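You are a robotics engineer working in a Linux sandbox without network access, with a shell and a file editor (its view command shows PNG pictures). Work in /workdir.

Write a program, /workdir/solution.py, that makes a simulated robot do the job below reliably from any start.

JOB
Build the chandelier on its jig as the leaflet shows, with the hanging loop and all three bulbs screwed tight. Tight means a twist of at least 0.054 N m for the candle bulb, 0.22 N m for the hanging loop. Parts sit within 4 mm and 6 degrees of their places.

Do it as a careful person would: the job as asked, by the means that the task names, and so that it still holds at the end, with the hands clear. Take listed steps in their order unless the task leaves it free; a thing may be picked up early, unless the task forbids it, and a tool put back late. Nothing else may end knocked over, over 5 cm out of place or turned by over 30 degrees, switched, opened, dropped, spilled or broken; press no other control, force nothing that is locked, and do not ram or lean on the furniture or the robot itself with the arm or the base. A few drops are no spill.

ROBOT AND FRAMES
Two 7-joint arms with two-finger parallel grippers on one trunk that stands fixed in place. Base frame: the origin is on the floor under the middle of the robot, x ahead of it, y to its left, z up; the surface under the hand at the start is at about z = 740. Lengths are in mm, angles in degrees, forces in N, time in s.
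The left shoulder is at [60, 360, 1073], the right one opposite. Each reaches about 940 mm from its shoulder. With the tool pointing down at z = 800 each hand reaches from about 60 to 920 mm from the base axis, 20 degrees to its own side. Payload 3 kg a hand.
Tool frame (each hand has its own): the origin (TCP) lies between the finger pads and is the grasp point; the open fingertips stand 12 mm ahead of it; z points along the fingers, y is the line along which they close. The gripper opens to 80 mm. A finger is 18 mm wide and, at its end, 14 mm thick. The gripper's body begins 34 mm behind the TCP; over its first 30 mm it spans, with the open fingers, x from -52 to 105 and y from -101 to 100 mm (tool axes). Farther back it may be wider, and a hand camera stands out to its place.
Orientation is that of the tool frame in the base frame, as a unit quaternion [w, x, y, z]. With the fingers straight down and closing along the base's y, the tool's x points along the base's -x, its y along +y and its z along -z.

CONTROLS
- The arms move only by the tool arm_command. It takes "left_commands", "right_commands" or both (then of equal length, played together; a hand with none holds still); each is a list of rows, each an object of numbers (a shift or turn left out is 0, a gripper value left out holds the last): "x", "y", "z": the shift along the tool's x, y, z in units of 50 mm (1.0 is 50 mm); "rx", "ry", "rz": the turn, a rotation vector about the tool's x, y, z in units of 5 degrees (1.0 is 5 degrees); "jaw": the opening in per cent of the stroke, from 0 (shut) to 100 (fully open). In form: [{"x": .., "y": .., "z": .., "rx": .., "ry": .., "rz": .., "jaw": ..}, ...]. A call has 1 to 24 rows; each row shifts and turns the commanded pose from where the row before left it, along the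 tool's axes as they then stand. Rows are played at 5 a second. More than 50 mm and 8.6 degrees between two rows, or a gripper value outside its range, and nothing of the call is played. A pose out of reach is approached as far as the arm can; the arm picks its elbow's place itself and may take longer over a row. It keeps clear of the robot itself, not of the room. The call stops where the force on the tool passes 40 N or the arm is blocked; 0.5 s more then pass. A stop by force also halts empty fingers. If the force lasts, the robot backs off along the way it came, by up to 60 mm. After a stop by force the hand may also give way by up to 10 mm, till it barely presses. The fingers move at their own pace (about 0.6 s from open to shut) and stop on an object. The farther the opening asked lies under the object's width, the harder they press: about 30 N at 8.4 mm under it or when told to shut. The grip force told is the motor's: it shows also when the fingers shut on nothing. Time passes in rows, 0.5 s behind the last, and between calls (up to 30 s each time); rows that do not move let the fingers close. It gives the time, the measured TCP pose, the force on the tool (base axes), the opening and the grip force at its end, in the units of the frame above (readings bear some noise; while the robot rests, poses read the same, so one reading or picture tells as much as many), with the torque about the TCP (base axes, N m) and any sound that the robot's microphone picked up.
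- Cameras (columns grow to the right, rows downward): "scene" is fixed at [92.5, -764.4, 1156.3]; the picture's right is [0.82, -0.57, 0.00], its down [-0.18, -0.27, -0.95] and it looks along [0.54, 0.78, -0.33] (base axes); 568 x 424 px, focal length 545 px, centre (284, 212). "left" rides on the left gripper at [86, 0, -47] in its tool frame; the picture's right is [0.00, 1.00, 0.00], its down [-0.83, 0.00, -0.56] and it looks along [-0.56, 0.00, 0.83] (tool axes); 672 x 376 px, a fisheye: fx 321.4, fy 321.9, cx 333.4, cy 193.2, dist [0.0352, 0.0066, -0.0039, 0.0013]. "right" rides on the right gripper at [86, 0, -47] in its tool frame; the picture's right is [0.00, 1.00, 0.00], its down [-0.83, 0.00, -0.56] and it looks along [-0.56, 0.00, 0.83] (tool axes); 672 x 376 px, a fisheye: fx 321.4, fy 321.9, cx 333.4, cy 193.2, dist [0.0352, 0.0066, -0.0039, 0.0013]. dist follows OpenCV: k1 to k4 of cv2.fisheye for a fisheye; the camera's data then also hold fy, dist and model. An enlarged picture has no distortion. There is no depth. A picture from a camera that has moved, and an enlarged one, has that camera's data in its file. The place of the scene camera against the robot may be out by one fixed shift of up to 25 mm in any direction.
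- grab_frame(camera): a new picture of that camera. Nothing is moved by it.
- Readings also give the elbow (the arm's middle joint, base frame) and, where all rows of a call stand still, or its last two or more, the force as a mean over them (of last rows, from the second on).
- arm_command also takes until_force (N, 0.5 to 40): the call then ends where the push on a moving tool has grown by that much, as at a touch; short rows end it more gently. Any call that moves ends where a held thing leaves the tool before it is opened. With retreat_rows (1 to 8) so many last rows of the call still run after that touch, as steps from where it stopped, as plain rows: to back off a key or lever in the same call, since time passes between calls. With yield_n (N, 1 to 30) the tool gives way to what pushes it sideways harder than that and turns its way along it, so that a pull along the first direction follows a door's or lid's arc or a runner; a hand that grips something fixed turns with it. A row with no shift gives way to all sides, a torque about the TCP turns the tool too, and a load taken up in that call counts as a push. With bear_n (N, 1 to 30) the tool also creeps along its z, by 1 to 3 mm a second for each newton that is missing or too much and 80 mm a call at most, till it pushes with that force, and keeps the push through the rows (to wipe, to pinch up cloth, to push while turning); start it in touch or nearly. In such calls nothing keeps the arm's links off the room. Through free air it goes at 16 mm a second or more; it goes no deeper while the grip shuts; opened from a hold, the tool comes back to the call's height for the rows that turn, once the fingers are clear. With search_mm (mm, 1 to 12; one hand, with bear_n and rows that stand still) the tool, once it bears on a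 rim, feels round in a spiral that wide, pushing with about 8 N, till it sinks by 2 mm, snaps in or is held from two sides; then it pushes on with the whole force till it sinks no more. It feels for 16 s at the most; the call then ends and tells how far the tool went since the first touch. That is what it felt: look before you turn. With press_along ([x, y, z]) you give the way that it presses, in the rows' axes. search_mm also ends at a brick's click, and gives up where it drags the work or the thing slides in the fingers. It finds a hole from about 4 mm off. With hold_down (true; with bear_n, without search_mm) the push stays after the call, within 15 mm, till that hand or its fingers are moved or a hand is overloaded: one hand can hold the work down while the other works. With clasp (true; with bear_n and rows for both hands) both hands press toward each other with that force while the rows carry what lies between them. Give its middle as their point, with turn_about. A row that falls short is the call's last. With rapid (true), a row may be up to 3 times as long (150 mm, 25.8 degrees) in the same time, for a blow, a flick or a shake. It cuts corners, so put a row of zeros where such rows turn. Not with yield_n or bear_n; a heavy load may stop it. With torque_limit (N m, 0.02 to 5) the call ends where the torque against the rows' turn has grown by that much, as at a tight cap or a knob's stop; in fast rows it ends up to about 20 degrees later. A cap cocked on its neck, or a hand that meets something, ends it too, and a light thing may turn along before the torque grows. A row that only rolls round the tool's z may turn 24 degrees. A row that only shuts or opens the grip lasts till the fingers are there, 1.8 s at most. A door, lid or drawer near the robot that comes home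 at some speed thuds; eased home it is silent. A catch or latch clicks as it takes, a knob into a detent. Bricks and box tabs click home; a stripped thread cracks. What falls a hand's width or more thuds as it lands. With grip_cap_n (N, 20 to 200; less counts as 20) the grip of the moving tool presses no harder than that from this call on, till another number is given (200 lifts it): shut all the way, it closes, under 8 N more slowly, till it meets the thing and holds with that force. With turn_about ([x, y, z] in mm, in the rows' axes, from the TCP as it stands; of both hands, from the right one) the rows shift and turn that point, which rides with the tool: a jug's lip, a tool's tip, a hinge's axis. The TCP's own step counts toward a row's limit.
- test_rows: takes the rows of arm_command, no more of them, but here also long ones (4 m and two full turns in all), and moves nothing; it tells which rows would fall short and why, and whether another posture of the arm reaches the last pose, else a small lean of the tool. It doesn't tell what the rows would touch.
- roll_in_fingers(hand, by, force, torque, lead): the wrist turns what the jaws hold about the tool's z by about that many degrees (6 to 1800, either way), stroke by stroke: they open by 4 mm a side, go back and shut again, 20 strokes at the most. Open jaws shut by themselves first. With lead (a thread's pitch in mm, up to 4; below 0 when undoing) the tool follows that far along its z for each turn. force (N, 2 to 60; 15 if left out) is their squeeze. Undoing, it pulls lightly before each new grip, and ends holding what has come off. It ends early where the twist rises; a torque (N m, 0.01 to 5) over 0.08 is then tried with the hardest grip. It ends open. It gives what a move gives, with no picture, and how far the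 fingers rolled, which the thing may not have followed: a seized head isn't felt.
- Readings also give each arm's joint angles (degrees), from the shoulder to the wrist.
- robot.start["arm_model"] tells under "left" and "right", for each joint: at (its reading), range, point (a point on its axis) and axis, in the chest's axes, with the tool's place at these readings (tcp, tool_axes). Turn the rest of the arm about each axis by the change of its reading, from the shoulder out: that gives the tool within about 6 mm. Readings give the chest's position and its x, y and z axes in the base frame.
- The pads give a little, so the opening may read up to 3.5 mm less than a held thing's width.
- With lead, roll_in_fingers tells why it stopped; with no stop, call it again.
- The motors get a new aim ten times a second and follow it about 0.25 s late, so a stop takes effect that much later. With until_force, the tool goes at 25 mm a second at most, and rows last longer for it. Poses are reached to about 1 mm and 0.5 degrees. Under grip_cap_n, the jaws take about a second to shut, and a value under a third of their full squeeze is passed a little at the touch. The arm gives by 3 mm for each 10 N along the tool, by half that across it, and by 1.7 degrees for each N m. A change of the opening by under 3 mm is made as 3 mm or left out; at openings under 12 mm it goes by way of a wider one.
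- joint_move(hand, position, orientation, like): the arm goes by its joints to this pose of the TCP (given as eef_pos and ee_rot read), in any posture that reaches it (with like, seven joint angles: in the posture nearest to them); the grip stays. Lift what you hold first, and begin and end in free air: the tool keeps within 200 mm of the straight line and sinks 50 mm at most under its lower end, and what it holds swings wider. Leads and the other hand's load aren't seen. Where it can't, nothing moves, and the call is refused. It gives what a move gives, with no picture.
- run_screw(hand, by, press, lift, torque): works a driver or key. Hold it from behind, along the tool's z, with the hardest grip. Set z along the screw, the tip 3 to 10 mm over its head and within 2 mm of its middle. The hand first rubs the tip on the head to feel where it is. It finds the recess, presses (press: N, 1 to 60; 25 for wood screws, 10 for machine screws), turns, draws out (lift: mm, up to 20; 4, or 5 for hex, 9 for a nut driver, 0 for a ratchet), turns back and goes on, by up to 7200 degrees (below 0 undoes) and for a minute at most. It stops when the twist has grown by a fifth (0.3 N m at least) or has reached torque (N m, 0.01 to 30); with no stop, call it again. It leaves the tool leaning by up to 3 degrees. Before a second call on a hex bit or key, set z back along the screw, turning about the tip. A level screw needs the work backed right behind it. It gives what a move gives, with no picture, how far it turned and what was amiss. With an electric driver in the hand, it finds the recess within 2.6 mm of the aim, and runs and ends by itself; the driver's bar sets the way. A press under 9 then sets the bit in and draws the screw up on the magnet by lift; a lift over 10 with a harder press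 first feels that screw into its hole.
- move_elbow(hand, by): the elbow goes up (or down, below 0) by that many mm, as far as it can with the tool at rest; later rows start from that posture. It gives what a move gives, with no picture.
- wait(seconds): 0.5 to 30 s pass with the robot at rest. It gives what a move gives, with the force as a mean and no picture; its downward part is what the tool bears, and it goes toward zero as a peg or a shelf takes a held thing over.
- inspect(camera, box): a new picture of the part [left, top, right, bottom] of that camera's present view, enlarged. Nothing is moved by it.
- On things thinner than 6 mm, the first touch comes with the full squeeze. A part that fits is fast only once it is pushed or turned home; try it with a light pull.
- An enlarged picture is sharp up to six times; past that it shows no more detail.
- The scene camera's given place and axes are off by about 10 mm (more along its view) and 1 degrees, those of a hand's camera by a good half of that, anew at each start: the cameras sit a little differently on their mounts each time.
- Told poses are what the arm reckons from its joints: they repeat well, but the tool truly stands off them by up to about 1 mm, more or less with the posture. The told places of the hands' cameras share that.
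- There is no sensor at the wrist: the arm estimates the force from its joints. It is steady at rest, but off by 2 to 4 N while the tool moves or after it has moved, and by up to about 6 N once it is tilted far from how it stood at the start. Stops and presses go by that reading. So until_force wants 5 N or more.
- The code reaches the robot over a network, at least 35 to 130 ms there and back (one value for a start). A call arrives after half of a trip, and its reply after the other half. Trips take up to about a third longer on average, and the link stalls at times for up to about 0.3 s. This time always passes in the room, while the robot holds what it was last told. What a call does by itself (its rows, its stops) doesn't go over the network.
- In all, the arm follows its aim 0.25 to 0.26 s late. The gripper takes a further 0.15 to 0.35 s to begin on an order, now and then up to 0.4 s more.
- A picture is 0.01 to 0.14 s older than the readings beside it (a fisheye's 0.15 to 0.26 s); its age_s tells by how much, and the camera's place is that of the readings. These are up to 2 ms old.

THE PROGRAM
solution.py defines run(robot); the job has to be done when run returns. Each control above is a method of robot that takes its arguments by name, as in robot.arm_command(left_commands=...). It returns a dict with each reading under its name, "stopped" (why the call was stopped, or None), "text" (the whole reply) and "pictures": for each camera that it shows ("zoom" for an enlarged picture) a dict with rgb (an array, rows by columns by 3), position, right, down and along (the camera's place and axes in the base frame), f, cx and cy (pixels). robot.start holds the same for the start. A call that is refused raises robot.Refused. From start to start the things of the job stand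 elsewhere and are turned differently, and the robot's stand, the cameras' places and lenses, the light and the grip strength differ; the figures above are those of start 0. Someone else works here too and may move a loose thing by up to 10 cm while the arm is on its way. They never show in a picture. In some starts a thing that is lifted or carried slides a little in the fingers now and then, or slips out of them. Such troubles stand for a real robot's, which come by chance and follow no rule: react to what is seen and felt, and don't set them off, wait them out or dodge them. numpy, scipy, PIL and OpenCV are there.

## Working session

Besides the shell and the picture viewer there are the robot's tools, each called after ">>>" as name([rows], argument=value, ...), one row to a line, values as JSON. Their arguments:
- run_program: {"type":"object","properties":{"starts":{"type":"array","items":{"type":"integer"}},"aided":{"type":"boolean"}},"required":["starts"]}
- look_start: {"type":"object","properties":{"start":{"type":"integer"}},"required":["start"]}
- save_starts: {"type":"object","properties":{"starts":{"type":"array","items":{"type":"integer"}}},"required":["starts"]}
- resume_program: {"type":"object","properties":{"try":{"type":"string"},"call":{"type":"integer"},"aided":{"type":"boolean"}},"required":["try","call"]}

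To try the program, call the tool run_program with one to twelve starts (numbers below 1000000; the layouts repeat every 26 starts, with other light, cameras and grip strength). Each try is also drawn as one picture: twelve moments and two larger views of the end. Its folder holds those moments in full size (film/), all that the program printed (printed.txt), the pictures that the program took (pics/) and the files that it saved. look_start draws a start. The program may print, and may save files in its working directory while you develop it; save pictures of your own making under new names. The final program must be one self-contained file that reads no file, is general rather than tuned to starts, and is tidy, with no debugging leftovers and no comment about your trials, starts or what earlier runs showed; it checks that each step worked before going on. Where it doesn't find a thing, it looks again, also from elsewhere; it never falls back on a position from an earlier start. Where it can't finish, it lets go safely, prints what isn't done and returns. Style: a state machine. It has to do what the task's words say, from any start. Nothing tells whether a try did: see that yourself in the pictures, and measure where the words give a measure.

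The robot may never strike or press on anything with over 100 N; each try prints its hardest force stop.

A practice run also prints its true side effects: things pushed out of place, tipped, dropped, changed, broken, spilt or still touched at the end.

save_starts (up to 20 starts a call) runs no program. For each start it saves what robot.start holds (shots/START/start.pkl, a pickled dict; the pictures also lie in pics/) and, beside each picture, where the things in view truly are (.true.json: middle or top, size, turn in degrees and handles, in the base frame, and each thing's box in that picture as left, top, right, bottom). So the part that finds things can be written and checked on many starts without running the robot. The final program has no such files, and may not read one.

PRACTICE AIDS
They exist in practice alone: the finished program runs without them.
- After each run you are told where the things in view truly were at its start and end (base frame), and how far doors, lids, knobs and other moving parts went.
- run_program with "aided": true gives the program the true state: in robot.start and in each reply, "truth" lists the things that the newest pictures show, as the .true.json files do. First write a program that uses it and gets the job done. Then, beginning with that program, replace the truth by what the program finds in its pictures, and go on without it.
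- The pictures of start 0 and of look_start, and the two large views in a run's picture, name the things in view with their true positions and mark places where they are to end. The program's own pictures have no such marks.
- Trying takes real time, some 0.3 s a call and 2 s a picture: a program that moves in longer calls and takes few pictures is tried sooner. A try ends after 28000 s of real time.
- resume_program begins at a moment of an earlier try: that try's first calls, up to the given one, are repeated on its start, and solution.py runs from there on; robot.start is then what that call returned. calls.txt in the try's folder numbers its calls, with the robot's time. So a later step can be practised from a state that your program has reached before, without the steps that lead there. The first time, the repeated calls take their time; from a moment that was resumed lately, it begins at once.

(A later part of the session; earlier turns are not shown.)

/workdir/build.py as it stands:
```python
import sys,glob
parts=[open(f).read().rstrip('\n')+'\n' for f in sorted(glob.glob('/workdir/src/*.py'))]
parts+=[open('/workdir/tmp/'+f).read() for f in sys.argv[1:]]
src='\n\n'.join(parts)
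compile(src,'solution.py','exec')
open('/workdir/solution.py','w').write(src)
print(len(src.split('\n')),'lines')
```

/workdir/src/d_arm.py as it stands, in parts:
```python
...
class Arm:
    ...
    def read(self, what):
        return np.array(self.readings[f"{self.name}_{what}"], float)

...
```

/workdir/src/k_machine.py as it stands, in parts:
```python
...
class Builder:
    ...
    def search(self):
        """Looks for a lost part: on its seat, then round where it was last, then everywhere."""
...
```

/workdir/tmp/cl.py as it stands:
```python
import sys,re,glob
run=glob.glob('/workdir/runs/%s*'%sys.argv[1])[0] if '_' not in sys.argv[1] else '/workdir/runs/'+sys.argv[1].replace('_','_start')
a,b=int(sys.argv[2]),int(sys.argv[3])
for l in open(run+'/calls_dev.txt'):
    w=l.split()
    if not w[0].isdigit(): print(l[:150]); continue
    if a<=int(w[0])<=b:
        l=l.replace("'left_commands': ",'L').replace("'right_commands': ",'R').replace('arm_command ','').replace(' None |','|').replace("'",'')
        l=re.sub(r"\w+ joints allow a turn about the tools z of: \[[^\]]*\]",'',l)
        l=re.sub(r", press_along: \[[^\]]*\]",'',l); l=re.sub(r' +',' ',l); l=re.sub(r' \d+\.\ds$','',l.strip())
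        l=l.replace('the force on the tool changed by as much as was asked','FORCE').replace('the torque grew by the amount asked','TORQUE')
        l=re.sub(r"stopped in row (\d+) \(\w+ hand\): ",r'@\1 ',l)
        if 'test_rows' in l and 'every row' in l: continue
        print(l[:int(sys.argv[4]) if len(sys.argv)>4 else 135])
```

```bash
cd /workdir/tmp; head ../runs/037_start14/dev.txt; python3 cl.py 037_14 22 40 400 | grep -v test_rows | sed -E 's/like: \[[^]]*\]//; s/F \[.*None q/q/; s/position.*orientation: \[[^]]*\]//' | cut -c1-120; cd ..; python3 build.py dev.py full.py
```

```text
ok [  50.8   18.3    1.5  126.6  102.7   27.3 -131.5] False
forced [   7.8   23.9   33.9  105.1 -130.8  -33.2   89. ] True
parked [ -8.9 -37.4  -1.1 152.3  -0.7  65.1  -9.5] [ 399.5  420.1 1080.4]
right [  2.5 -35.    5.2 129.9   2.9  85.    6.5] [ 420.2 -299.6 1220.4]
## END 52.0 0.719059972
22 37.0 joint_move {hand: left, , } p [ 411.8 -124.2 1048.3] q [8, 24, 34, 105, -131, -33, 89] e [242, 289, 1334] |
27 38.7 {L2} p [ 410.6 -123.7 1098.7] q [-8, 28, 60, 98, -161, -33, 119] e [253, 315, 1333] |
28 43.4 joint_move {hand: left, , } p [ 419.6 300.1 1219.8] q [4, -35, 4, 130, 3, 85, 7] e [-54, 361, 1379] |
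30 45.8 {L8} p [ 399.3 420.2 1080.3] q [-2, -38, -7, 152, -5, 65, -6] e [-68, 364, 1373] |
31 46.8 joint_move {hand: left, , } p [ 399.5 420. 1080.4] q [-9, -37, -1, 152, -1, 65, -10] 
32 48.7 {L6} p [ 399.5 420.1 1080.4] q [-9, -37, -1, 152, -1, 65, -10] e [-65, 342, 1374] |
34 50.3 {R4} p [ 399.5 -519.9 1220.1] q [-24, -33, -1, 129, 0, 84, -25] e [-34, -318, 1383] |
35 52.0 joint_move {hand: right, , } p [ 420.2 -299.6 1220.4] q [2, -35, 5, 130, 3, 85, 6] e [-54, -358, 1379] |
2522 lines
```

>>> run_program(starts=[28,36,42,18,19,23], aided=true)

```text
start 28: the program ran to its end; ended at 2274 s after 1602 calls; force stops 0; side effects: none; picture: runs/038_start28/film.png
truly, at the start (base frame, mm): chandelier arm middle [617.0, 160.0, 803.0], turned -180.0 degrees; brass cup middle [574.0, 418.0, 747.0], turned 115.0 degrees; candle sleeve middle [552.0, -172.0, 765.0], turned 64.0 degrees; glass shade middle [707.0, -182.0, 795.0], turned -17.0 degrees; chandelier arm middle [617.0, 230.0, 803.0], turned -180.0 degrees; brass cup middle [475.0, 128.0, 747.0], turned -108.0 degrees; candle sleeve middle [375.0, 14.0, 765.0], turned 95.0 degrees; glass shade middle [750.0, -287.0, 795.0], turned -92.0 degrees; chandelier arm middle [617.0, 300.0, 803.0], turned -180.0 degrees; brass cup middle [457.0, 340.0, 747.0], turned -73.0 degrees; candle sleeve middle [435.0, 203.0, 765.0], turned -180.0 degrees; glass shade middle [713.0, -473.0, 795.0], turned 175.0 degrees; hub cover middle [454.0, -28.0, 755.0], turned -17.0 degrees; stem column middle [538.0, -457.0, 777.0], turned -28.0 degrees; brass collar middle [508.0, -353.0, 752.0], turned 23.0 degrees; candle bulb middle [639.0, -44.0, 757.0], turned -147.0 degrees
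truly, at the end (base frame, mm): chandelier arm middle [520.0, -116.0, 818.0], turned -121.0 degrees; brass cup middle [683.0, -51.0, 825.0], turned 136.0 degrees; candle sleeve middle [496.0, -157.0, 846.0], turned 36.0 degrees; glass shade middle [497.0, 58.0, 876.0], turned 173.0 degrees; chandelier arm middle [637.0, -51.0, 819.0], turned -1.0 degrees; brass cup middle [496.0, -157.0, 824.0], turned -90.0 degrees; candle sleeve middle [497.0, 58.0, 846.0], turned -74.0 degrees; glass shade middle [495.0, -157.0, 876.0], turned -32.0 degrees; chandelier arm middle [521.0, 17.0, 818.0], turned 120.0 degrees; brass cup middle [497.0, 57.0, 824.0], turned 139.0 degrees; candle sleeve middle [683.0, -51.0, 847.0], turned 150.0 degrees; glass shade middle [684.0, -51.0, 877.0], turned -15.0 degrees; hub cover middle [559.0, -49.0, 827.0], turned -58.0 degrees; stem column middle [559.0, -50.0, 879.0], turned -29.0 degrees; brass collar middle [559.0, -50.0, 929.0], turned 101.0 degrees; candle bulb middle [497.0, 58.0, 891.0], turned 17.0 degrees
R 1247 SCREW bulb the bulb is not down on its seat
The chandelier is built.

start 36: the program ran to its end; ended at 356 s after 247 calls; force stops 0; side effects: none; picture: runs/038_start36/film.png
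truly, at the start (base frame, mm): chandelier arm middle [767.0, 310.0, 803.0], turned -180.0 degrees; brass cup middle [555.0, 45.0, 747.0], turned -118.0 degrees; candle sleeve middle [507.0, 252.0, 765.0], turned 84.0 degrees; glass shade middle [811.0, -108.0, 795.0], turned -159.0 degrees; chandelier arm middle [767.0, 380.0, 803.0], turned -180.0 degrees; brass cup middle [599.0, 373.0, 747.0], turned -106.0 degrees; candle sleeve middle [542.0, 201.0, 765.0], turned 26.0 degrees; glass shade middle [899.0, 82.0, 795.0], turned 12.0 degrees; chandelier arm middle [767.0, 450.0, 803.0], turned -180.0 degrees; brass cup middle [649.0, 248.0, 747.0], turned 137.0 degrees; candle sleeve middle [737.0, 231.0, 765.0], turned -6.0 degrees; glass shade middle [650.0, -230.0, 795.0], turned -47.0 degrees; hub cover middle [570.0, -80.0, 755.0], turned 63.0 degrees; stem column middle [812.0, -4.0, 777.0], turned -134.0 degrees; brass collar middle [545.0, -208.0, 752.0], turned -126.0 degrees; candle bulb middle [906.0, 162.0, 757.0], turned 115.0 degrees
truly, at the end (base frame, mm): chandelier arm middle [767.0, 310.0, 803.0], turned -180.0 degrees; brass cup middle [555.0, 45.0, 747.0], turned -118.0 degrees; candle sleeve middle [507.0, 252.0, 765.0], turned 84.0 degrees; glass shade middle [811.0, -108.0, 795.0], turned -159.0 degrees; chandelier arm middle [767.0, 380.0, 803.0], turned -180.0 degrees; brass cup middle [599.0, 373.0, 747.0], turned -106.0 degrees; candle sleeve middle [542.0, 201.0, 765.0], turned 26.0 degrees; glass shade middle [899.0, 82.0, 795.0], turned 12.0 degrees; chandelier arm middle [767.0, 450.0, 803.0], turned -180.0 degrees; brass cup middle [581.0, 138.0, 747.0], turned 97.0 degrees; candle sleeve middle [737.0, 231.0, 765.0], turned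 -6.0 degrees; glass shade middle [650.0, -230.0, 795.0], turned -47.0 degrees; hub cover middle [570.0, -80.0, 755.0], turned 63.0 degrees; stem column middle [812.0, -4.0, 777.0], turned -134.0 degrees; brass collar middle [545.0, -208.0, 752.0], turned -126.0 degrees; candle bulb middle [906.0, 162.0, 757.0], turned 115.0 degrees
R 224 PUT_ASIDE arm there is no room to put the hub down
R 225 PUT_ASIDE arm there is no room to put the hub down
R 226 PUT_ASIDE arm there is no room to put the hub down
R 227 PUT_BACK arm there is no room to put the hub down
R 228 PUT_BACK arm there is no room to put the hub down
R 229 PUT_BACK arm there is no room to put the hub down
R 230 PUT_BACK arm there is no room to put the hub down
R 231 PUT_BACK arm there is no room to put the hub down
R 232 PUT_BACK arm there is no room to put the hub down
R 233 PUT_BACK arm there is no room to put the hub down
R 234 PUT_BACK arm there is no room to put the hub down
While stopping: there is no room to put the hub down.
While stopping: there is no room to put the hub down.
Stopped: there is no room to put the hub down. Not done: hub, arm, arm, arm, cover, column, collar, loop, cup, cup, cup, sleeve, sleeve, sleeve, bulb, bulb, bulb, shade, shade, shade.

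start 42: the program ran to its end; ended at 2792 s after 1808 calls; force stops 1, the hardest at 40 N; side effects: none; picture: runs/038_start42/film.png
truly, at the start (base frame, mm): chandelier arm middle [717.0, 160.0, 803.0], turned -180.0 degrees; brass cup middle [521.0, -81.0, 747.0], turned 34.0 degrees; candle sleeve middle [575.0, 8.0, 765.0], turned -94.0 degrees; glass shade middle [897.0, -49.0, 795.0], turned -61.0 degrees; chandelier arm middle [717.0, 230.0, 803.0], turned -180.0 degrees; brass cup middle [796.0, -24.0, 747.0], turned -19.0 degrees; candle sleeve middle [487.0, -191.0, 765.0], turned 76.0 degrees; glass shade middle [797.0, -114.0, 795.0], turned -26.0 degrees; chandelier arm middle [717.0, 300.0, 803.0], turned -180.0 degrees; brass cup middle [579.0, 319.0, 747.0], turned 19.0 degrees; candle sleeve middle [609.0, 115.0, 765.0], turned 155.0 degrees; glass shade middle [622.0, -510.0, 795.0], turned 135.0 degrees; hub cover middle [521.0, -304.0, 755.0], turned 128.0 degrees; stem column middle [594.0, -394.0, 777.0], turned -15.0 degrees; brass collar middle [808.0, -544.0, 752.0], turned -73.0 degrees; candle bulb middle [861.0, -385.0, 757.0], turned 163.0 degrees
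truly, at the end (base frame, mm): chandelier arm middle [737.0, -51.0, 818.0], turned -1.0 degrees; brass cup middle [784.0, -51.0, 824.0], turned 156.0 degrees; candle sleeve middle [599.0, 58.0, 848.0], turned 114.0 degrees; glass shade middle [784.0, -51.0, 876.0], turned 131.0 degrees; chandelier arm middle [620.0, -116.0, 818.0], turned -121.0 degrees; brass cup middle [595.0, -156.0, 824.0], turned 25.0 degrees; candle sleeve middle [784.0, -51.0, 846.0], turned -130.0 degrees; glass shade middle [594.0, -157.0, 876.0], turned 165.0 degrees; chandelier arm middle [622.0, 17.0, 819.0], turned 119.0 degrees; brass cup middle [599.0, 58.0, 825.0], turned -21.0 degrees; candle sleeve middle [595.0, -156.0, 846.0], turned -107.0 degrees; glass shade middle [598.0, 57.0, 877.0], turned 146.0 degrees; hub cover middle [660.0, -51.0, 827.0], turned 57.0 degrees; stem column middle [660.0, -50.0, 879.0], turned -136.0 degrees; brass collar middle [660.0, -50.0, 929.0], turned -165.0 degrees; candle bulb middle [595.0, -157.0, 892.0], turned 64.0 degrees
R 622 PUT_ASIDE loop the right arm did not get through: stopped in row 1 (right h
R 1406 PUT_ASIDE bulb the bulb is not where it should be
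R 1618 SCREW bulb the bulb is not down on its seat
R 1646 SCREW bulb the bulb is not down on its seat
The chandelier is built.

start 18: the program ran to its end; ended at 2148 s after 1423 calls; force stops 0; side effects: none; picture: runs/038_start18/film.png
truly, at the start (base frame, mm): chandelier arm middle [667.0, 160.0, 803.0], turned -180.0 degrees; brass cup middle [668.0, 59.0, 747.0], turned 68.0 degrees; candle sleeve middle [419.0, 186.0, 765.0], turned -175.0 degrees; glass shade middle [467.0, -114.0, 795.0], turned -146.0 degrees; chandelier arm middle [667.0, 230.0, 803.0], turned -180.0 degrees; brass cup middle [459.0, 257.0, 747.0], turned 2.0 degrees; candle sleeve middle [538.0, 171.0, 765.0], turned -112.0 degrees; glass shade middle [764.0, -96.0, 795.0], turned -90.0 degrees; chandelier arm middle [667.0, 300.0, 803.0], turned -180.0 degrees; brass cup middle [540.0, 427.0, 747.0], turned 27.0 degrees; candle sleeve middle [454.0, 49.0, 765.0], turned -94.0 degrees; glass shade middle [618.0, -498.0, 795.0], turned -106.0 degrees; hub cover middle [747.0, -265.0, 755.0], turned -2.0 degrees; stem column middle [554.0, -478.0, 777.0], turned -75.0 degrees; brass collar middle [532.0, -375.0, 752.0], turned -104.0 degrees; candle bulb middle [748.0, -19.0, 756.0], turned -133.0 degrees
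truly, at the end (base frame, mm): chandelier arm middle [571.0, -116.0, 819.0], turned -120.0 degrees; brass cup middle [548.0, 58.0, 824.0], turned -11.0 degrees; candle sleeve middle [734.0, -49.0, 846.0], turned 155.0 degrees; glass shade middle [546.0, -156.0, 877.0], turned 35.0 degrees; chandelier arm middle [572.0, 18.0, 818.0], turned 120.0 degrees; brass cup middle [547.0, -157.0, 825.0], turned 10.0 degrees; candle sleeve middle [548.0, -156.0, 847.0], turned -2.0 degrees; glass shade middle [547.0, 59.0, 876.0], turned -120.0 degrees; chandelier arm middle [687.0, -49.0, 818.0], turned 0.0 degrees; brass cup middle [734.0, -49.0, 824.0], turned 75.0 degrees; candle sleeve middle [548.0, 59.0, 846.0], turned 107.0 degrees; glass shade middle [736.0, -49.0, 876.0], turned -116.0 degrees; hub cover middle [610.0, -50.0, 827.0], turned -121.0 degrees; stem column middle [610.0, -49.0, 879.0], turned -85.0 degrees; brass collar middle [610.0, -49.0, 929.0], turned 160.0 degrees; candle bulb middle [735.0, -49.0, 891.0], turned 101.0 degrees
R 446 INSERT collar the right arm did not get through: stopped in row 3 (right h
The chandelier is built.

start 19: the program ran to its end; ended at 1995 s after 1285 calls; force stops 0; side effects: none; picture: runs/038_start19/film.png
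truly, at the start (base frame, mm): chandelier arm middle [617.0, 260.0, 803.0], turned -180.0 degrees; brass cup middle [418.0, 12.0, 747.0], turned 153.0 degrees; candle sleeve middle [474.0, 422.0, 765.0], turned 138.0 degrees; glass shade middle [572.0, -53.0, 795.0], turned -176.0 degrees; chandelier arm middle [617.0, 330.0, 803.0], turned -180.0 degrees; brass cup middle [404.0, 378.0, 747.0], turned -88.0 degrees; candle sleeve middle [401.0, 106.0, 765.0], turned -165.0 degrees; glass shade middle [741.0, -227.0, 795.0], turned 175.0 degrees; chandelier arm middle [617.0, 400.0, 803.0], turned -180.0 degrees; brass cup middle [527.0, 161.0, 747.0], turned 125.0 degrees; candle sleeve middle [560.0, 448.0, 765.0], turned 86.0 degrees; glass shade middle [673.0, -127.0, 795.0], turned 47.0 degrees; hub cover middle [455.0, -182.0, 755.0], turned 39.0 degrees; stem column middle [445.0, -433.0, 777.0], turned 91.0 degrees; brass collar middle [744.0, -319.0, 752.0], turned -170.0 degrees; candle bulb middle [572.0, -116.0, 759.0], turned 125.0 degrees
truly, at the end (base frame, mm): chandelier arm middle [521.0, 117.0, 818.0], turned 119.0 degrees; brass cup middle [499.0, 159.0, 824.0], turned -13.0 degrees; candle sleeve middle [498.0, -57.0, 847.0], turned 170.0 degrees; glass shade middle [497.0, -57.0, 877.0], turned 44.0 degrees; chandelier arm middle [521.0, -17.0, 819.0], turned -120.0 degrees; brass cup middle [497.0, -58.0, 825.0], turned -151.0 degrees; candle sleeve middle [499.0, 159.0, 846.0], turned -64.0 degrees; glass shade middle [499.0, 161.0, 875.0], turned 15.0 degrees; chandelier arm middle [637.0, 51.0, 818.0], turned 0.0 degrees; brass cup middle [684.0, 50.0, 824.0], turned -113.0 degrees; candle sleeve middle [684.0, 50.0, 846.0], turned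 137.0 degrees; glass shade middle [685.0, 49.0, 876.0], turned -94.0 degrees; hub cover middle [559.0, 50.0, 827.0], turned -130.0 degrees; stem column middle [560.0, 50.0, 879.0], turned 50.0 degrees; brass collar middle [560.0, 50.0, 929.0], turned -130.0 degrees; candle bulb middle [498.0, -58.0, 897.0], turned -59.0 degrees
The chandelier is built.

start 23: the program ran to its end; ended at 789 s after 549 calls; force stops 0; side effects: none; picture: runs/038_start23/film.png
truly, at the start (base frame, mm): chandelier arm middle [667.0, 210.0, 803.0], turned -180.0 degrees; brass cup middle [538.0, 108.0, 747.0], turned 41.0 degrees; candle sleeve middle [719.0, -6.0, 765.0], turned -116.0 degrees; glass shade middle [693.0, 121.0, 795.0], turned 5.0 degrees; chandelier arm middle [667.0, 280.0, 803.0], turned -180.0 degrees; brass cup middle [446.0, 292.0, 747.0], turned 95.0 degrees; candle sleeve middle [709.0, 47.0, 765.0], turned -77.0 degrees; glass shade middle [516.0, -134.0, 795.0], turned 173.0 degrees; chandelier arm middle [667.0, 350.0, 803.0], turned -180.0 degrees; brass cup middle [548.0, 218.0, 747.0], turned 121.0 degrees; candle sleeve middle [522.0, 324.0, 765.0], turned -125.0 degrees; glass shade middle [563.0, -458.0, 795.0], turned -117.0 degrees; hub cover middle [507.0, -263.0, 755.0], turned -116.0 degrees; stem column middle [736.0, -341.0, 777.0], turned 83.0 degrees; brass collar middle [639.0, -146.0, 752.0], turned -1.0 degrees; candle bulb middle [822.0, -256.0, 757.0], turned -39.0 degrees
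truly, at the end (base frame, mm): chandelier arm middle [571.0, -67.0, 818.0], turned -120.0 degrees; brass cup middle [789.0, -133.0, 747.0], turned 141.0 degrees; candle sleeve middle [463.0, -384.0, 765.0], turned 24.0 degrees; glass shade middle [693.0, 121.0, 795.0], turned 5.0 degrees; chandelier arm middle [571.0, 68.0, 818.0], turned 120.0 degrees; brass cup middle [446.0, 292.0, 747.0], turned 95.0 degrees; candle sleeve middle [815.0, -433.0, 765.0], turned -157.0 degrees; glass shade middle [463.0, 44.0, 795.0], turned 173.0 degrees; chandelier arm middle [688.0, 1.0, 818.0], turned 0.0 degrees; brass cup middle [548.0, 218.0, 747.0], turned 121.0 degrees; candle sleeve middle [522.0, 324.0, 765.0], turned -125.0 degrees; glass shade middle [563.0, -458.0, 795.0], turned -117.0 degrees; hub cover middle [611.0, 1.0, 827.0], turned 94.0 degrees; stem column middle [610.0, 0.0, 880.0], turned -127.0 degrees; brass collar middle [611.0, 1.0, 929.0], turned -111.0 degrees; candle bulb middle [822.0, -256.0, 757.0], turned -39.0 degrees
R 506 PUT_ASIDE loop the left arm did not get through: stopped in row 4 (left han
Stopped: no hand can bring a loop to its place. Not done: loop, cup, cup, cup, sleeve, sleeve, sleeve, bulb, bulb, bulb, shade, shade, shade.
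```

```bash
cd /workdir/tmp; cat > ev.py <<'E'
import sys
run,a,b=sys.argv[1],int(sys.argv[2]),int(sys.argv[3]); on=False
for l in open('/workdir/runs/%s/dev.txt'%run.replace('_','_start')):
    if l.startswith('## ') and 'END' not in l: on=a<=int(l.split()[3])<=b
    if on and (len(sys.argv)>4 or 'truth' not in l): print(l.rstrip()[:230])
E
grep "## screw\|## plan\|## true" ../runs/038_start19/dev.txt | tail -14; for s in 18 19 23; do cp ../runs/038_start$s/stock.pkl stock$s.pkl; done
```

```text
## plan call 753 t 1166.3 sleeve 
## plan call 786 t 1213.1 sleeve 
## screw call 845 t 1295.4 bulb 
## plan call 908 t 1411.9 bulb 
## screw call 973 t 1506.8 bulb 
## plan call 1024 t 1609.7 bulb 
## plan call 1053 t 1651.7 bulb 
## plan call 1078 t 1687.7 bulb 
## screw call 1131 t 1753.9 bulb 
## true_up call 1150 t 1792.0 bulb 
## plan call 1178 t 1830.7 bulb 
## plan call 1216 t 1891.8 shade 
## plan call 1244 t 1934.1 shade 
## plan call 1281 t 1987.5 shade 
```

```bash
cd /workdir/tmp; python3 ev.py 038_19 1115 1177 t; python3 cl.py 038_19 1125 1150 150 | cut -c1-150
```

```text
## screw call 1131 t 1753.9 bulb
   fit bulb [1150] at [496.8 -57.3 863.7] d [-0.6  0.4  2.2] r [ 0.  -0.4 -0. ] score 0.52
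   truth [([497.0, -58.0, 897.0], -59.0, 0)]
## true_up call 1150 t 1792.0 bulb
   fit bulb [1159] at [683.7  47.8 861.8] d [-0.1  1.1 -0.3] r [-0.2 -0.2  0. ] score 0.87
   fit bulb [1166] at [683.4  49.8 861.4] d [-0.3  2.  -0.4] r [-0.4  0.   0. ] score 0.85
   fit bulb [1172] at [498.4 158.5 861.8] d [-3.4 -1.6  0.1] r [ 0.2  0.3 -0. ] score 0.83
   fit bulb [1178] at [498.4 -57.5 863.8] d [ 1.7 -0.2  0.1] r [0.5 0.  0. ] score 0.50
1125 inspect {camera: left, box: [216, 217, 428, 376]}
1126 inspect {camera: left, box: [277, 129, 367, 245]}
1127 1749.4 {L1} p [496.2 -57.9 936.6] F [ 0. -0.3 0.4] M [0.21, 0.02, 0.09] w 31.1 30.8 None q [44, 23, 1, 105, -5, 62, -12] e [204, 220, 1330] |
1128 1750.4 {L1, until_force: 12} p [496.5 -58.4 928.4] F [ 0.6 -1.7 0.9] M [0.23, 0.13, 0.01] w 31.1 31.2 None q [44, 24, 1, 105, -4, 61, -12] e [207
1129 1751.5 {L1, until_force: 12} p [496.5 -58.8 922.6] F [ 1.7 -1.8 0.1] M [0.2, 0.09, 0.06] w 31.1 31.0 None q [44, 25, 1, 105, -5, 61, -12] e [210,
1130 1752.3 {L1, until_force: 12} p [496.6 -58.6 917.5] F [-0.2 -1.3 1.2] M [0.27, -0.11, 0.16] w 31.1 31.2 None q [43, 25, 1, 106, -5, 59, -12] e [21
1131 1753.9 {L4, until_force: 5} p [496.6 -56.8 911.1] F [ 1. -0.3 2. ] M [0.36, 0.09, 0.19] w 31.1 31.1 @4 FORCE; the commanded pose now lies on the 
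1133 1754.9 {L1} p [497. -57.4 910.8] F [0.7 2.7 3.3] M [0.31, 0.08, 0.16] w 31.1 30.9 None q [43, 26, 1, 106, -5, 59, -12] e [212, 213, 1322] |
1134 1758.6 {L15, torque_limit: 0.6} p [497.7 -58.3 909.4] F [3.6 1.8 2. ] M [0.66, -0.05, 0.05] w 31.1 30.9 None q [26, 20, 18, 120, -24, 35, -118] e
1135 1760.6 {L1} p [497.8 -58. 909.6] F [ 0.9 -1.8 1.2] M [0.53, 0.12, 0.09] w 48.1 0.1 None q [26, 20, 18, 120, -23, 35, -118] e [212, 255, 1342] |
1136 1764.9 {L18} p [496.4 -58.6 910.5] F [0. 0.1 0.8] M [0.19, -0.04, 0.13] w 48.1 0.2 None q [41, 26, 4, 106, -6, 59, -11] e [216, 217, 1322] |
1137 1765.7 {L1, until_force: 12} p [495.5 -58.1 910.5] F [ 0.5 -1.4 -0.9] M [0.37, 0.02, 0.11] w 48.1 0.0 None q [41, 26, 5, 106, -6, 59, -11] e [216
1138 1767.2 {L1} p [496.2 -57.6 910.7] F [4.6 0.8 0.3] M [0.19, 0.39, 0.08] w 31.1 31.2 None q [40, 26, 5, 106, -6, 59, -12] e [217, 218, 1322] |
1139 1768.0 {L1, torque_limit: 0.25} p [495.8 -57.4 910.6] F [ 4.6 -0.3 0.3] M [0.07, 0.14, -0.12] w 31.1 30.8 None q [40, 26, 5, 106, -7, 59, -15] e 
1140 1773.9 {L16, torque_limit: 0.25} p [497.9 -58.5 909.6] F [1.4 4.8 2. ] M [0.32, -0.15, 0.07] w 31.1 30.9 None q [23, 20, 22, 121, -24, 34, -128] 
1141 1775.5 {L1} p [497.9 -58.5 909.7] F [ 0.1 -0.7 3. ] M [0.17, -0.03, 0.06] w 48.1 0.1 None q [23, 20, 22, 121, -24, 34, -128] e [216, 261, 1342] |
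1142 1780.0 {L19} p [495.8 -60.1 910.6] F [ 0.9 -0.7 -0.2] M [0.27, 0.03, 0.01] w 48.1 0.2 None q [40, 26, 6, 106, -7, 59, -10] e [218, 218, 1321] |
1143 1780.8 {L1, until_force: 12} p [496.1 -57.3 909.1] F [ 0.7 -2.6 -0.9] M [0.45, -0.06, -0.01] w 48.1 0.0 None q [40, 26, 6, 106, -7, 59, -11] e [2
1144 1782.6 {L1} p [496.9 -56.9 909.5] F [1.7 0.3 0.7] M [0.25, 0.06, 0.03] w 30.7 31.0 None q [39, 26, 6, 106, -7, 59, -11] e [219, 219, 1322] |
1145 1783.4 {L1, torque_limit: 0.25} p [497. -56.9 909.5] F [2.1 0.5 0.8] M [0.34, -0.05, 0.04] w 30.7 31.1 None q [39, 26, 6, 106, -8, 59, -14] e [21
1146 1787.3 {L16, torque_limit: 0.25} p [497.2 -58.8 907.9] F [6.8 6. 2.1] M [0.54, 0.37, 0.12] w 30.7 30.9 None q [22, 21, 22, 120, -24, 34, -128] e 
1147 1789.4 {L1} p [498.2 -58.4 908.5] F [1.7 1.3 0.1] M [-0.01, -0.03, -0.18] w 47.7 0.1 None q [22, 21, 22, 120, -24, 34, -128] e [218, 262, 1341] |
1148 1790.2 {L1} p [498.3 -58.4 908.5] F [1.7 1.3 0. ] M [-0.01, -0.01, -0.17] w 47.7 0.0 None q [22, 21, 22, 120, -24, 34, -128] e [218, 262, 1341] |
1149 1792.0 {L6} p [495.2 -62.1 963.5] F [-0.6 0.6 -0.2] M [0.21, -0.15, 0.06] w 47.7 0.0 None q [20, 15, 26, 120, -19, 39, -132] e [192, 274, 1359] |
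1150 inspect {camera: left, box: [251, 164, 382, 314]}
```

```bash
cd /workdir/tmp; cat > t13.py <<'E'
import re,glob,sys,numpy as np
for d in sorted(sum((glob.glob('/workdir/runs/%s*/'%a) for a in sys.argv[1:]),[])):
    L=open(d+'dev.txt').read().split('\n'); C={int(l.split()[0]):l for l in open(d+'calls_dev.txt') if l.split()[0].isdigit()}
    H=[(l.split()[1],int(l.split()[3]),l.split()[6] if len(l.split())>6 else '',i) for i,l in enumerate(L) if l.startswith('## ') and 'END' not in l]
    for (a,n,kind,i),(b,m,_,j) in zip(H,H[1:]):
        if a!='screw': continue
        prev=None; out=[]; z0=None; turn=0
        for k in range(n,m+1):
            mm=re.search(r' p \[([^\]]*)\] F \[([^\]]*)\] M (\[[^\]]*\]) w (\S+) (\S+) .* q (\[[^\]]*\])',C.get(k,''))
            if not mm: continue
            p=np.array(mm.group(1).split(),float); F=np.array(mm.group(2).split(),float); M=eval(mm.group(3)); w=float(mm.group(4)); q=eval(mm.group(6))
            if z0 is None: z0=p[2]
            if prev and prev[1]<40 and w>40: out.append('%.2f'%(prev[0]-M[2])+('*' if np.hypot(*prev[2][:2])>5 else '')); z=p[2]
            prev=(M[2],w,F)
        fit=[l for l in L[i:j] if 'fit' in l]
        print(d.split('/')[3],n,kind,'dz %.1f'%(z0-z),' '.join(out[-9:]),'n',len(out),'|',re.sub(r' +',' ',fit[-1][fit[-1].index('at'):]).split('d')[0] if fit else '',fit[-1][-4:] if fit else '',b)
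E
python3 t13.py 034 038
```

```text
034_start14 431 loop dz -1.9 0.00 -0.06 -0.03 -0.06 -0.01 -0.01 -0.01 0.52 0.49 n 14 | at [560.7 -50.2 940.1]  0.89 plan
034_start14 826 bulb dz 6.4 -0.06 -0.01 -0.02 -0.07 -0.01 0.12 0.04 0.48 0.24 n 10 | at [683.6 -52.4 861.9]  0.94 plan
034_start14 976 bulb dz 7.0 0.01 -0.03 0.01 -0.03 0.03 0.00 0.00 0.42 0.42 n 11 | at [499.6 59. 862. ]  0.72 plan
034_start17 471 loop dz -2.5 0.00 0.02 0.02 -0.05 -0.05 -0.13 0.05 0.42 0.38 n 14 | at [560.8 -0.2 940. ]  0.90 plan
034_start17 839 bulb dz 6.8 0.08 -0.02 0.08 -0.05 0.08* 0.00 -0.14 0.39 0.25* n 9 | at [684.8 -1.3 862.3]  0.89 plan
034_start17 972 bulb dz 5.4 -0.02 -0.01 0.03 -0.02 -0.04* 0.01 0.00 0.55 0.57* n 29 | at [499.5 107.9 861.5]  0.86 plan
034_start17 1226 bulb dz 6.7 0.02* -0.08 -0.02* -0.01* 0.02 -0.02 0.01 0.61 n 8 | at [ 497.9 -106.2 862.2]  0.83 plan
034_start3 522 loop dz -1.2 0.14 0.18 0.15 -0.01 -0.03 0.07 -0.05 0.42 0.40 n 14 | at [660. 51.7 940.4]  0.83 plan
034_start3 921 bulb dz 4.2 -0.08 0.03 0.02 0.03 -0.05 -0.09 0.11 0.73 0.50 n 15 | at [785.6 50.2 861.7]  0.86 plan
034_start3 1076 bulb dz 7.5 -0.01 -0.03 -0.08 0.00 0.00 -0.01 -0.02 0.37 0.45* n 23 | at [596.2 -54.7 862. ]  0.79 plan
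034_start3 1310 bulb dz 7.8 -0.08 -0.04 0.12 -0.01 0.01* -0.01* 0.09 0.44 0.22 n 10 | at [598.9 161.9 861.7]  0.79 plan
038_start18 562 loop dz -2.3 -0.01 0.04 0.05 -0.03 0.09 -0.12 0.04 0.50 0.44 n 14 | at [610.8 -50. 940.1]  0.52 plan
038_start18 945 bulb dz 7.0 0.03 0.11 -0.12 -0.01 -0.02 -0.13 0.00 -0.11 0.56 n 9 | at [732.4 -49.5 862.6]  0.84 plan
038_start18 1078 bulb dz 8.0 0.01 -0.01 0.14 -0.02 -0.04 0.05 0.02 0.30 n 8 | at [ 549.8 -156. 862.2]  0.76 plan
038_start18 1201 bulb dz 7.6 -0.01 -0.02* 0.02 -0.01* -0.02 0.01 -0.09 0.03 0.38 n 9 | at [552. 60.7 861.2]  0.80 true_up
038_start19 462 loop dz -6.0 -0.07 -0.10 0.04 0.05 -0.17 0.24 -0.02 0.18 0.55 n 13 | at [559.7 49.5 940.2]  0.81 plan
038_start19 845 bulb dz 4.3 -0.13 -0.03 0.01 -0.10 -0.14* -0.04 0.01 0.51 n 8 | at [683.8 46.7 862.1]  0.70 plan
038_start19 973 bulb dz 7.0 -0.14 0.07 0.07 0.00 -0.05 0.08 0.58 n 7 | at [501.9 160.1 861.6]  0.80 plan
038_start19 1131 bulb dz 2.6 -0.04 0.01 0.30* n 3 | at [496.8 -57.3 863.7]  0.52 true_up
038_start28 566 loop dz -2.7 -0.12 -0.07 0.13 -0.02 -0.11 0.05 0.02 0.40 0.50 n 14 | at [560.8 -49.6 940.5]  0.68 plan
038_start28 947 bulb dz 7.0 -0.06 -0.10 0.01 0.10 0.09* 0.08 -0.02 -0.02 0.51 n 9 | at [683.5 -53.4 862.5]  0.76 plan
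038_start28 1086 bulb dz 7.0 0.00* -0.04 0.13 0.11 0.06 0.09 0.00 -0.01 0.47 n 9 | at [504.3 61.5 861.7]  0.68 plan
038_start28 1215 bulb dz 2.4 -0.10 0.03* 0.03* 0.22* n 4 | at [ 495.2 -155.9 866.1]  0.65 recover
038_start28 1248 bulb dz 171.6 -0.01 0.00 -0.05 -0.02 0.03 0.00 0.00 0.02 0.48 n 27 | at [ 495.5 -154.4 862.5]  0.80 true_up
038_start42 741 loop dz 0.1 -0.09 -0.04 0.02 -0.03 0.07 -0.04 -0.02 0.51 0.42 n 14 | at [659.4 -49.7 941. ]  0.85 plan
038_start42 1159 bulb dz 8.7 -0.09* -0.03* -0.02 0.00 0.00 0.01 -0.01 -0.03 0.32 n 14 | at [785. -52.3 862.7]  0.92 plan
038_start42 1315 bulb dz 9.6 0.03 0.13* -0.02* 0.04 0.00 0.10 0.44 n 7 | at [597.9 58.5 862.6]  0.82 plan
038_start42 1528 bulb dz 6.1 0.02 0.04 -0.01 0.00 0.00 0.05 0.13 -0.01 0.54 n 14 | at [ 595.6 -155.4 872.3]  0.08 recover
038_start42 1619 bulb dz 175.8 0.30 0.27 n 2 | at [ 596.2 -155.3 873. ]  0.09 recover
038_start42 1647 bulb dz 61.0 0.31 n 1 | at [ 594.2 -153.8 862.5]  0.79 true_up
```

```bash
cd /workdir && wc -l src/*.py && cat src/j_screwing.py
```

```text
   133 src/a_geometry.py
   224 src/b_shapes.py
   259 src/c_vision.py
   207 src/d_arm.py
   118 src/e_room.py
   194 src/f_workshop.py
   144 src/g_calibration.py
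   178 src/g_survey.py
   297 src/h_planning.py
   274 src/i_handling.py
   171 src/j_screwing.py
   205 src/k_machine.py
  2404 total
# ---------------------------------------------------------------------------------------------
# Screwing
# ---------------------------------------------------------------------------------------------

# A thread: its pitch, the twist (N m) that counts as tight and the one to aim at, degrees for
# each row, and where to grip the part and how wide to open round it.
Thread = namedtuple("Thread", "pitch tight aim swing hold opening")
THREADS = {"bulb": Thread(2.5, 0.054, 0.28, 8, Hold(42, 32), 48),
           "loop": Thread(1.4, 0.22, 0.42, 6, Hold(44, 6), 46)}
TWIST_MARGIN = 0.07


class Crank:
    """Turns a part on its thread, stroke by stroke, within the sweep that the hand has room for.

    The hand starts at the sweep's beginning, with the part in its fingers or between them.
    The twist's reading has an offset, which shows whenever the fingers open after a stroke.
    """

    def __init__(self, shop, arm, seat):
        self.arm, self.seat, self.part, self.thread = arm, seat, seat.part, THREADS[seat.kind]
        self.rotation, self.angle, self.turned = arm.aim.R, 0.0, 0.0
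        self.offsets, self.borne = [], []
        tools = [arm.aim.turned(rot_z(azimuth), self.part.pose.p) for azimuth in AZIMUTHS]
        costs = Scene(shop, shop.standing(), seat).around.crowding(arm, tools, hand_surface(50))
        steps = max(2, free_turns(np.r_[0, 0, 0, costs[3:]])[0])
        while steps > 2 and not arm.reaches(tools[1:steps + 1]):
            steps -= 1
        self.sweep = 10.0 * steps

    def turn(self, angle, **options):
        """Turns the gripped part clockwise, following the thread; returns why it was stopped."""
        arm, start, lead = self.arm, self.arm.aim, self.thread.pitch / 360
        steps = np.linspace(0, angle, math.ceil(angle / self.thread.swing - 0.01) + 1)[1:]
        poses = [start.turned(rot_z(-step), self.part.pose.p).shifted(-UP * lead * step)
                 for step in steps]
        before = bearing(arm.pose.R[:, 0])
        stopped = arm.feel(*poses, swing=8.5, **options)
        short = (angle - before + bearing(arm.pose.R[:, 0]) + 60) % 360 - 60
        self.angle, self.turned = self.angle + angle - short, self.turned + angle - short
        sunk = min(lead * self.turned, self.seat.thread)
        self.part.pose = Pose((*self.part.pose.p[:2], self.seat.goal.p[2] - sunk),
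                              rot_z(short - angle) @ self.part.pose.R)
        if "torque" not in stopped if stopped else short > 5:
            raise StepFailed(f"the {self.part.kind} could not be turned: {stopped or 'out of reach'}")
        return stopped

    def twist(self):
        """The twist on the part; it reads true only after a clockwise turn."""
        return self.arm.read("moment")[2] - np.median(self.offsets or [0])

    def nip_up(self):
        """Turns on in small steps while the twist rises; tells whether it has risen."""
        twists = [self.twist()]
        while sum(twists[-2:]) < 2 * self.thread.aim and len(twists) < 14:
            if self.angle > self.sweep + 6:
                break
            if len(twists) > 6 and max(twists[-3:]) < 0.15:
                return False
            self.turn(2)
            twists.append(self.twist())
        return True

    def stroke(self):
        """Turns to the end of the sweep, or until the part has come to bear."""
        step = 4
        while self.sweep - self.angle > 3:
            stopped = self.turn(min(self.sweep - self.angle, step), torque_limit=0.25)
            if (stopped or self.twist() > 0.2) and self.nip_up():
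                break
            step = 24 * self.thread.swing

    def release(self):
        """Opens the fingers; the twist falls by as much as the part has borne."""
        arm, before = self.arm, self.arm.read("moment")[2]
        arm.jaw(self.thread.opening)
        arm.load = arm.grip = None
        self.offsets.append(arm.read("moment")[2])
        self.borne.append(before - self.offsets[-1])

    def is_tight(self):
        return sum(self.borne[-2:]) > 2 * (self.thread.tight + TWIST_MARGIN)

    def grip(self):
        self.arm.jaw(0)
        if abs(self.arm.width + 1 - self.thread.hold.width) > 4.5:
            raise StepFailed(f"the fingers did not get the {self.part.kind}")

    def turn_back(self):
        """Takes the open hand back: for a bulb all the way, for the loop to its flat sides."""
        arm, start = self.arm, 0.0
        if self.part.kind == "loop":
            start = (bearing(self.rotation[:, 1]) - bearing(self.part.pose.R[:, 0])) % 180
        if start > self.sweep - 10:
            raise StepFailed(f"there is no room to turn the {self.part.kind}")
        centre = self.part.pose(UP * self.thread.hold.height)
        angles = np.linspace(self.angle, start, math.ceil(abs(self.angle - start) / 8) + 2)
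        arm.move(*(Pose(centre, rot_z(-angle) @ self.rotation) for angle in angles), swing=8.5)
        home_in(arm, arm.aim, UP, [0])
        self.angle = start


def hover_over(shop, seat):
    """Brings an open hand over a part that stands on its thread; returns that arm."""
    scene = Scene(shop, shop.standing(), seat)
    choice, arm = min(((scene.seating(arm, top_grip(seat.kind, 0, tilt)), arm)
                       for arm, tilt in product(shop.arms, (0, 10))), key=lambda pair: pair[0].cost)
    if not np.isfinite(choice.cost):
        raise StepFailed(f"no hand can get at the {seat.kind}")
    arm.trying = choice.tool
    shop.set_opening(arm, THREADS[seat.kind].opening)
    shop.travel(arm, choice.tool.shifted(UP * 55))
    return arm


def sight_on_thread(shop, arm, seat, play):
    """Measures a part that stands on its thread; tells whether it was seen."""
    fit = sight(shop, arm, seat.part, [2, 2, play, 1, 1, 10 if seat.kind == "loop" else 0], 8)
    if fit.score > SEEN:
        seat.part.pose = seat.upright(fit.pose)
    return fit.score > SEEN


def reach_round(arm, seat):
    tool = Pose(seat.part.pose(UP * THREADS[seat.kind].hold.height), arm.aim.R)
    if arm.feel(tool, shift=5, until_force=10):
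        raise StepFailed(f"the fingers met something on the way to the {seat.kind}")


def screw_tight(shop, seat):
    """Screws the part down on its seat until it is tight; returns the arm that did it."""
    thread, arm = THREADS[seat.kind], shop.holder()
    if arm is None:
        arm = hover_over(shop, seat)
        if not sight_on_thread(shop, arm, seat, 4):
            raise PartLost(seat.part)
        reach_round(arm, seat)
    try:
        crank = Crank(shop, arm, seat)
        if arm.load:
            arm.feel(arm.aim.shifted(-UP))
            crank.turn(min(crank.sweep, 120), torque_limit=0.6)
            crank.release()
        while not crank.is_tight():
            if crank.turned > 360 * (seat.thread / thread.pitch + 2):
                raise StepFailed(f"the {seat.kind} does not come tight")
            crank.turn_back()
            crank.grip()
            crank.stroke()
            crank.release()
        return arm
    finally:
        let_go(shop, arm, seat.part, thread.opening)


def true_up(shop, seat):
    """Screwing swings a chandelier arm within its play; this takes it back by its bulb."""
    arm, peg = hover_over(shop, seat), seat.base.pose((-ARM_SPAN, 0, 0))
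    for extra in (0.4, 0.8, 1.2):
        if not sight_on_thread(shop, arm, seat, 0.5):
            break
        error = wrap(bearing(seat.home - peg) - bearing(seat.part.pose.p - peg))
        if abs(error) < 0.8:
            break
        reach_round(arm, seat)
        try:
            arm.jaw(0)
            home_in(arm, arm.pose.turned(rot_z(error + np.sign(error) * extra), peg), UP, [0, 0])
        finally:
            let_go(shop, arm, seat.part, THREADS[seat.kind].opening)
    arm.trying = None
```

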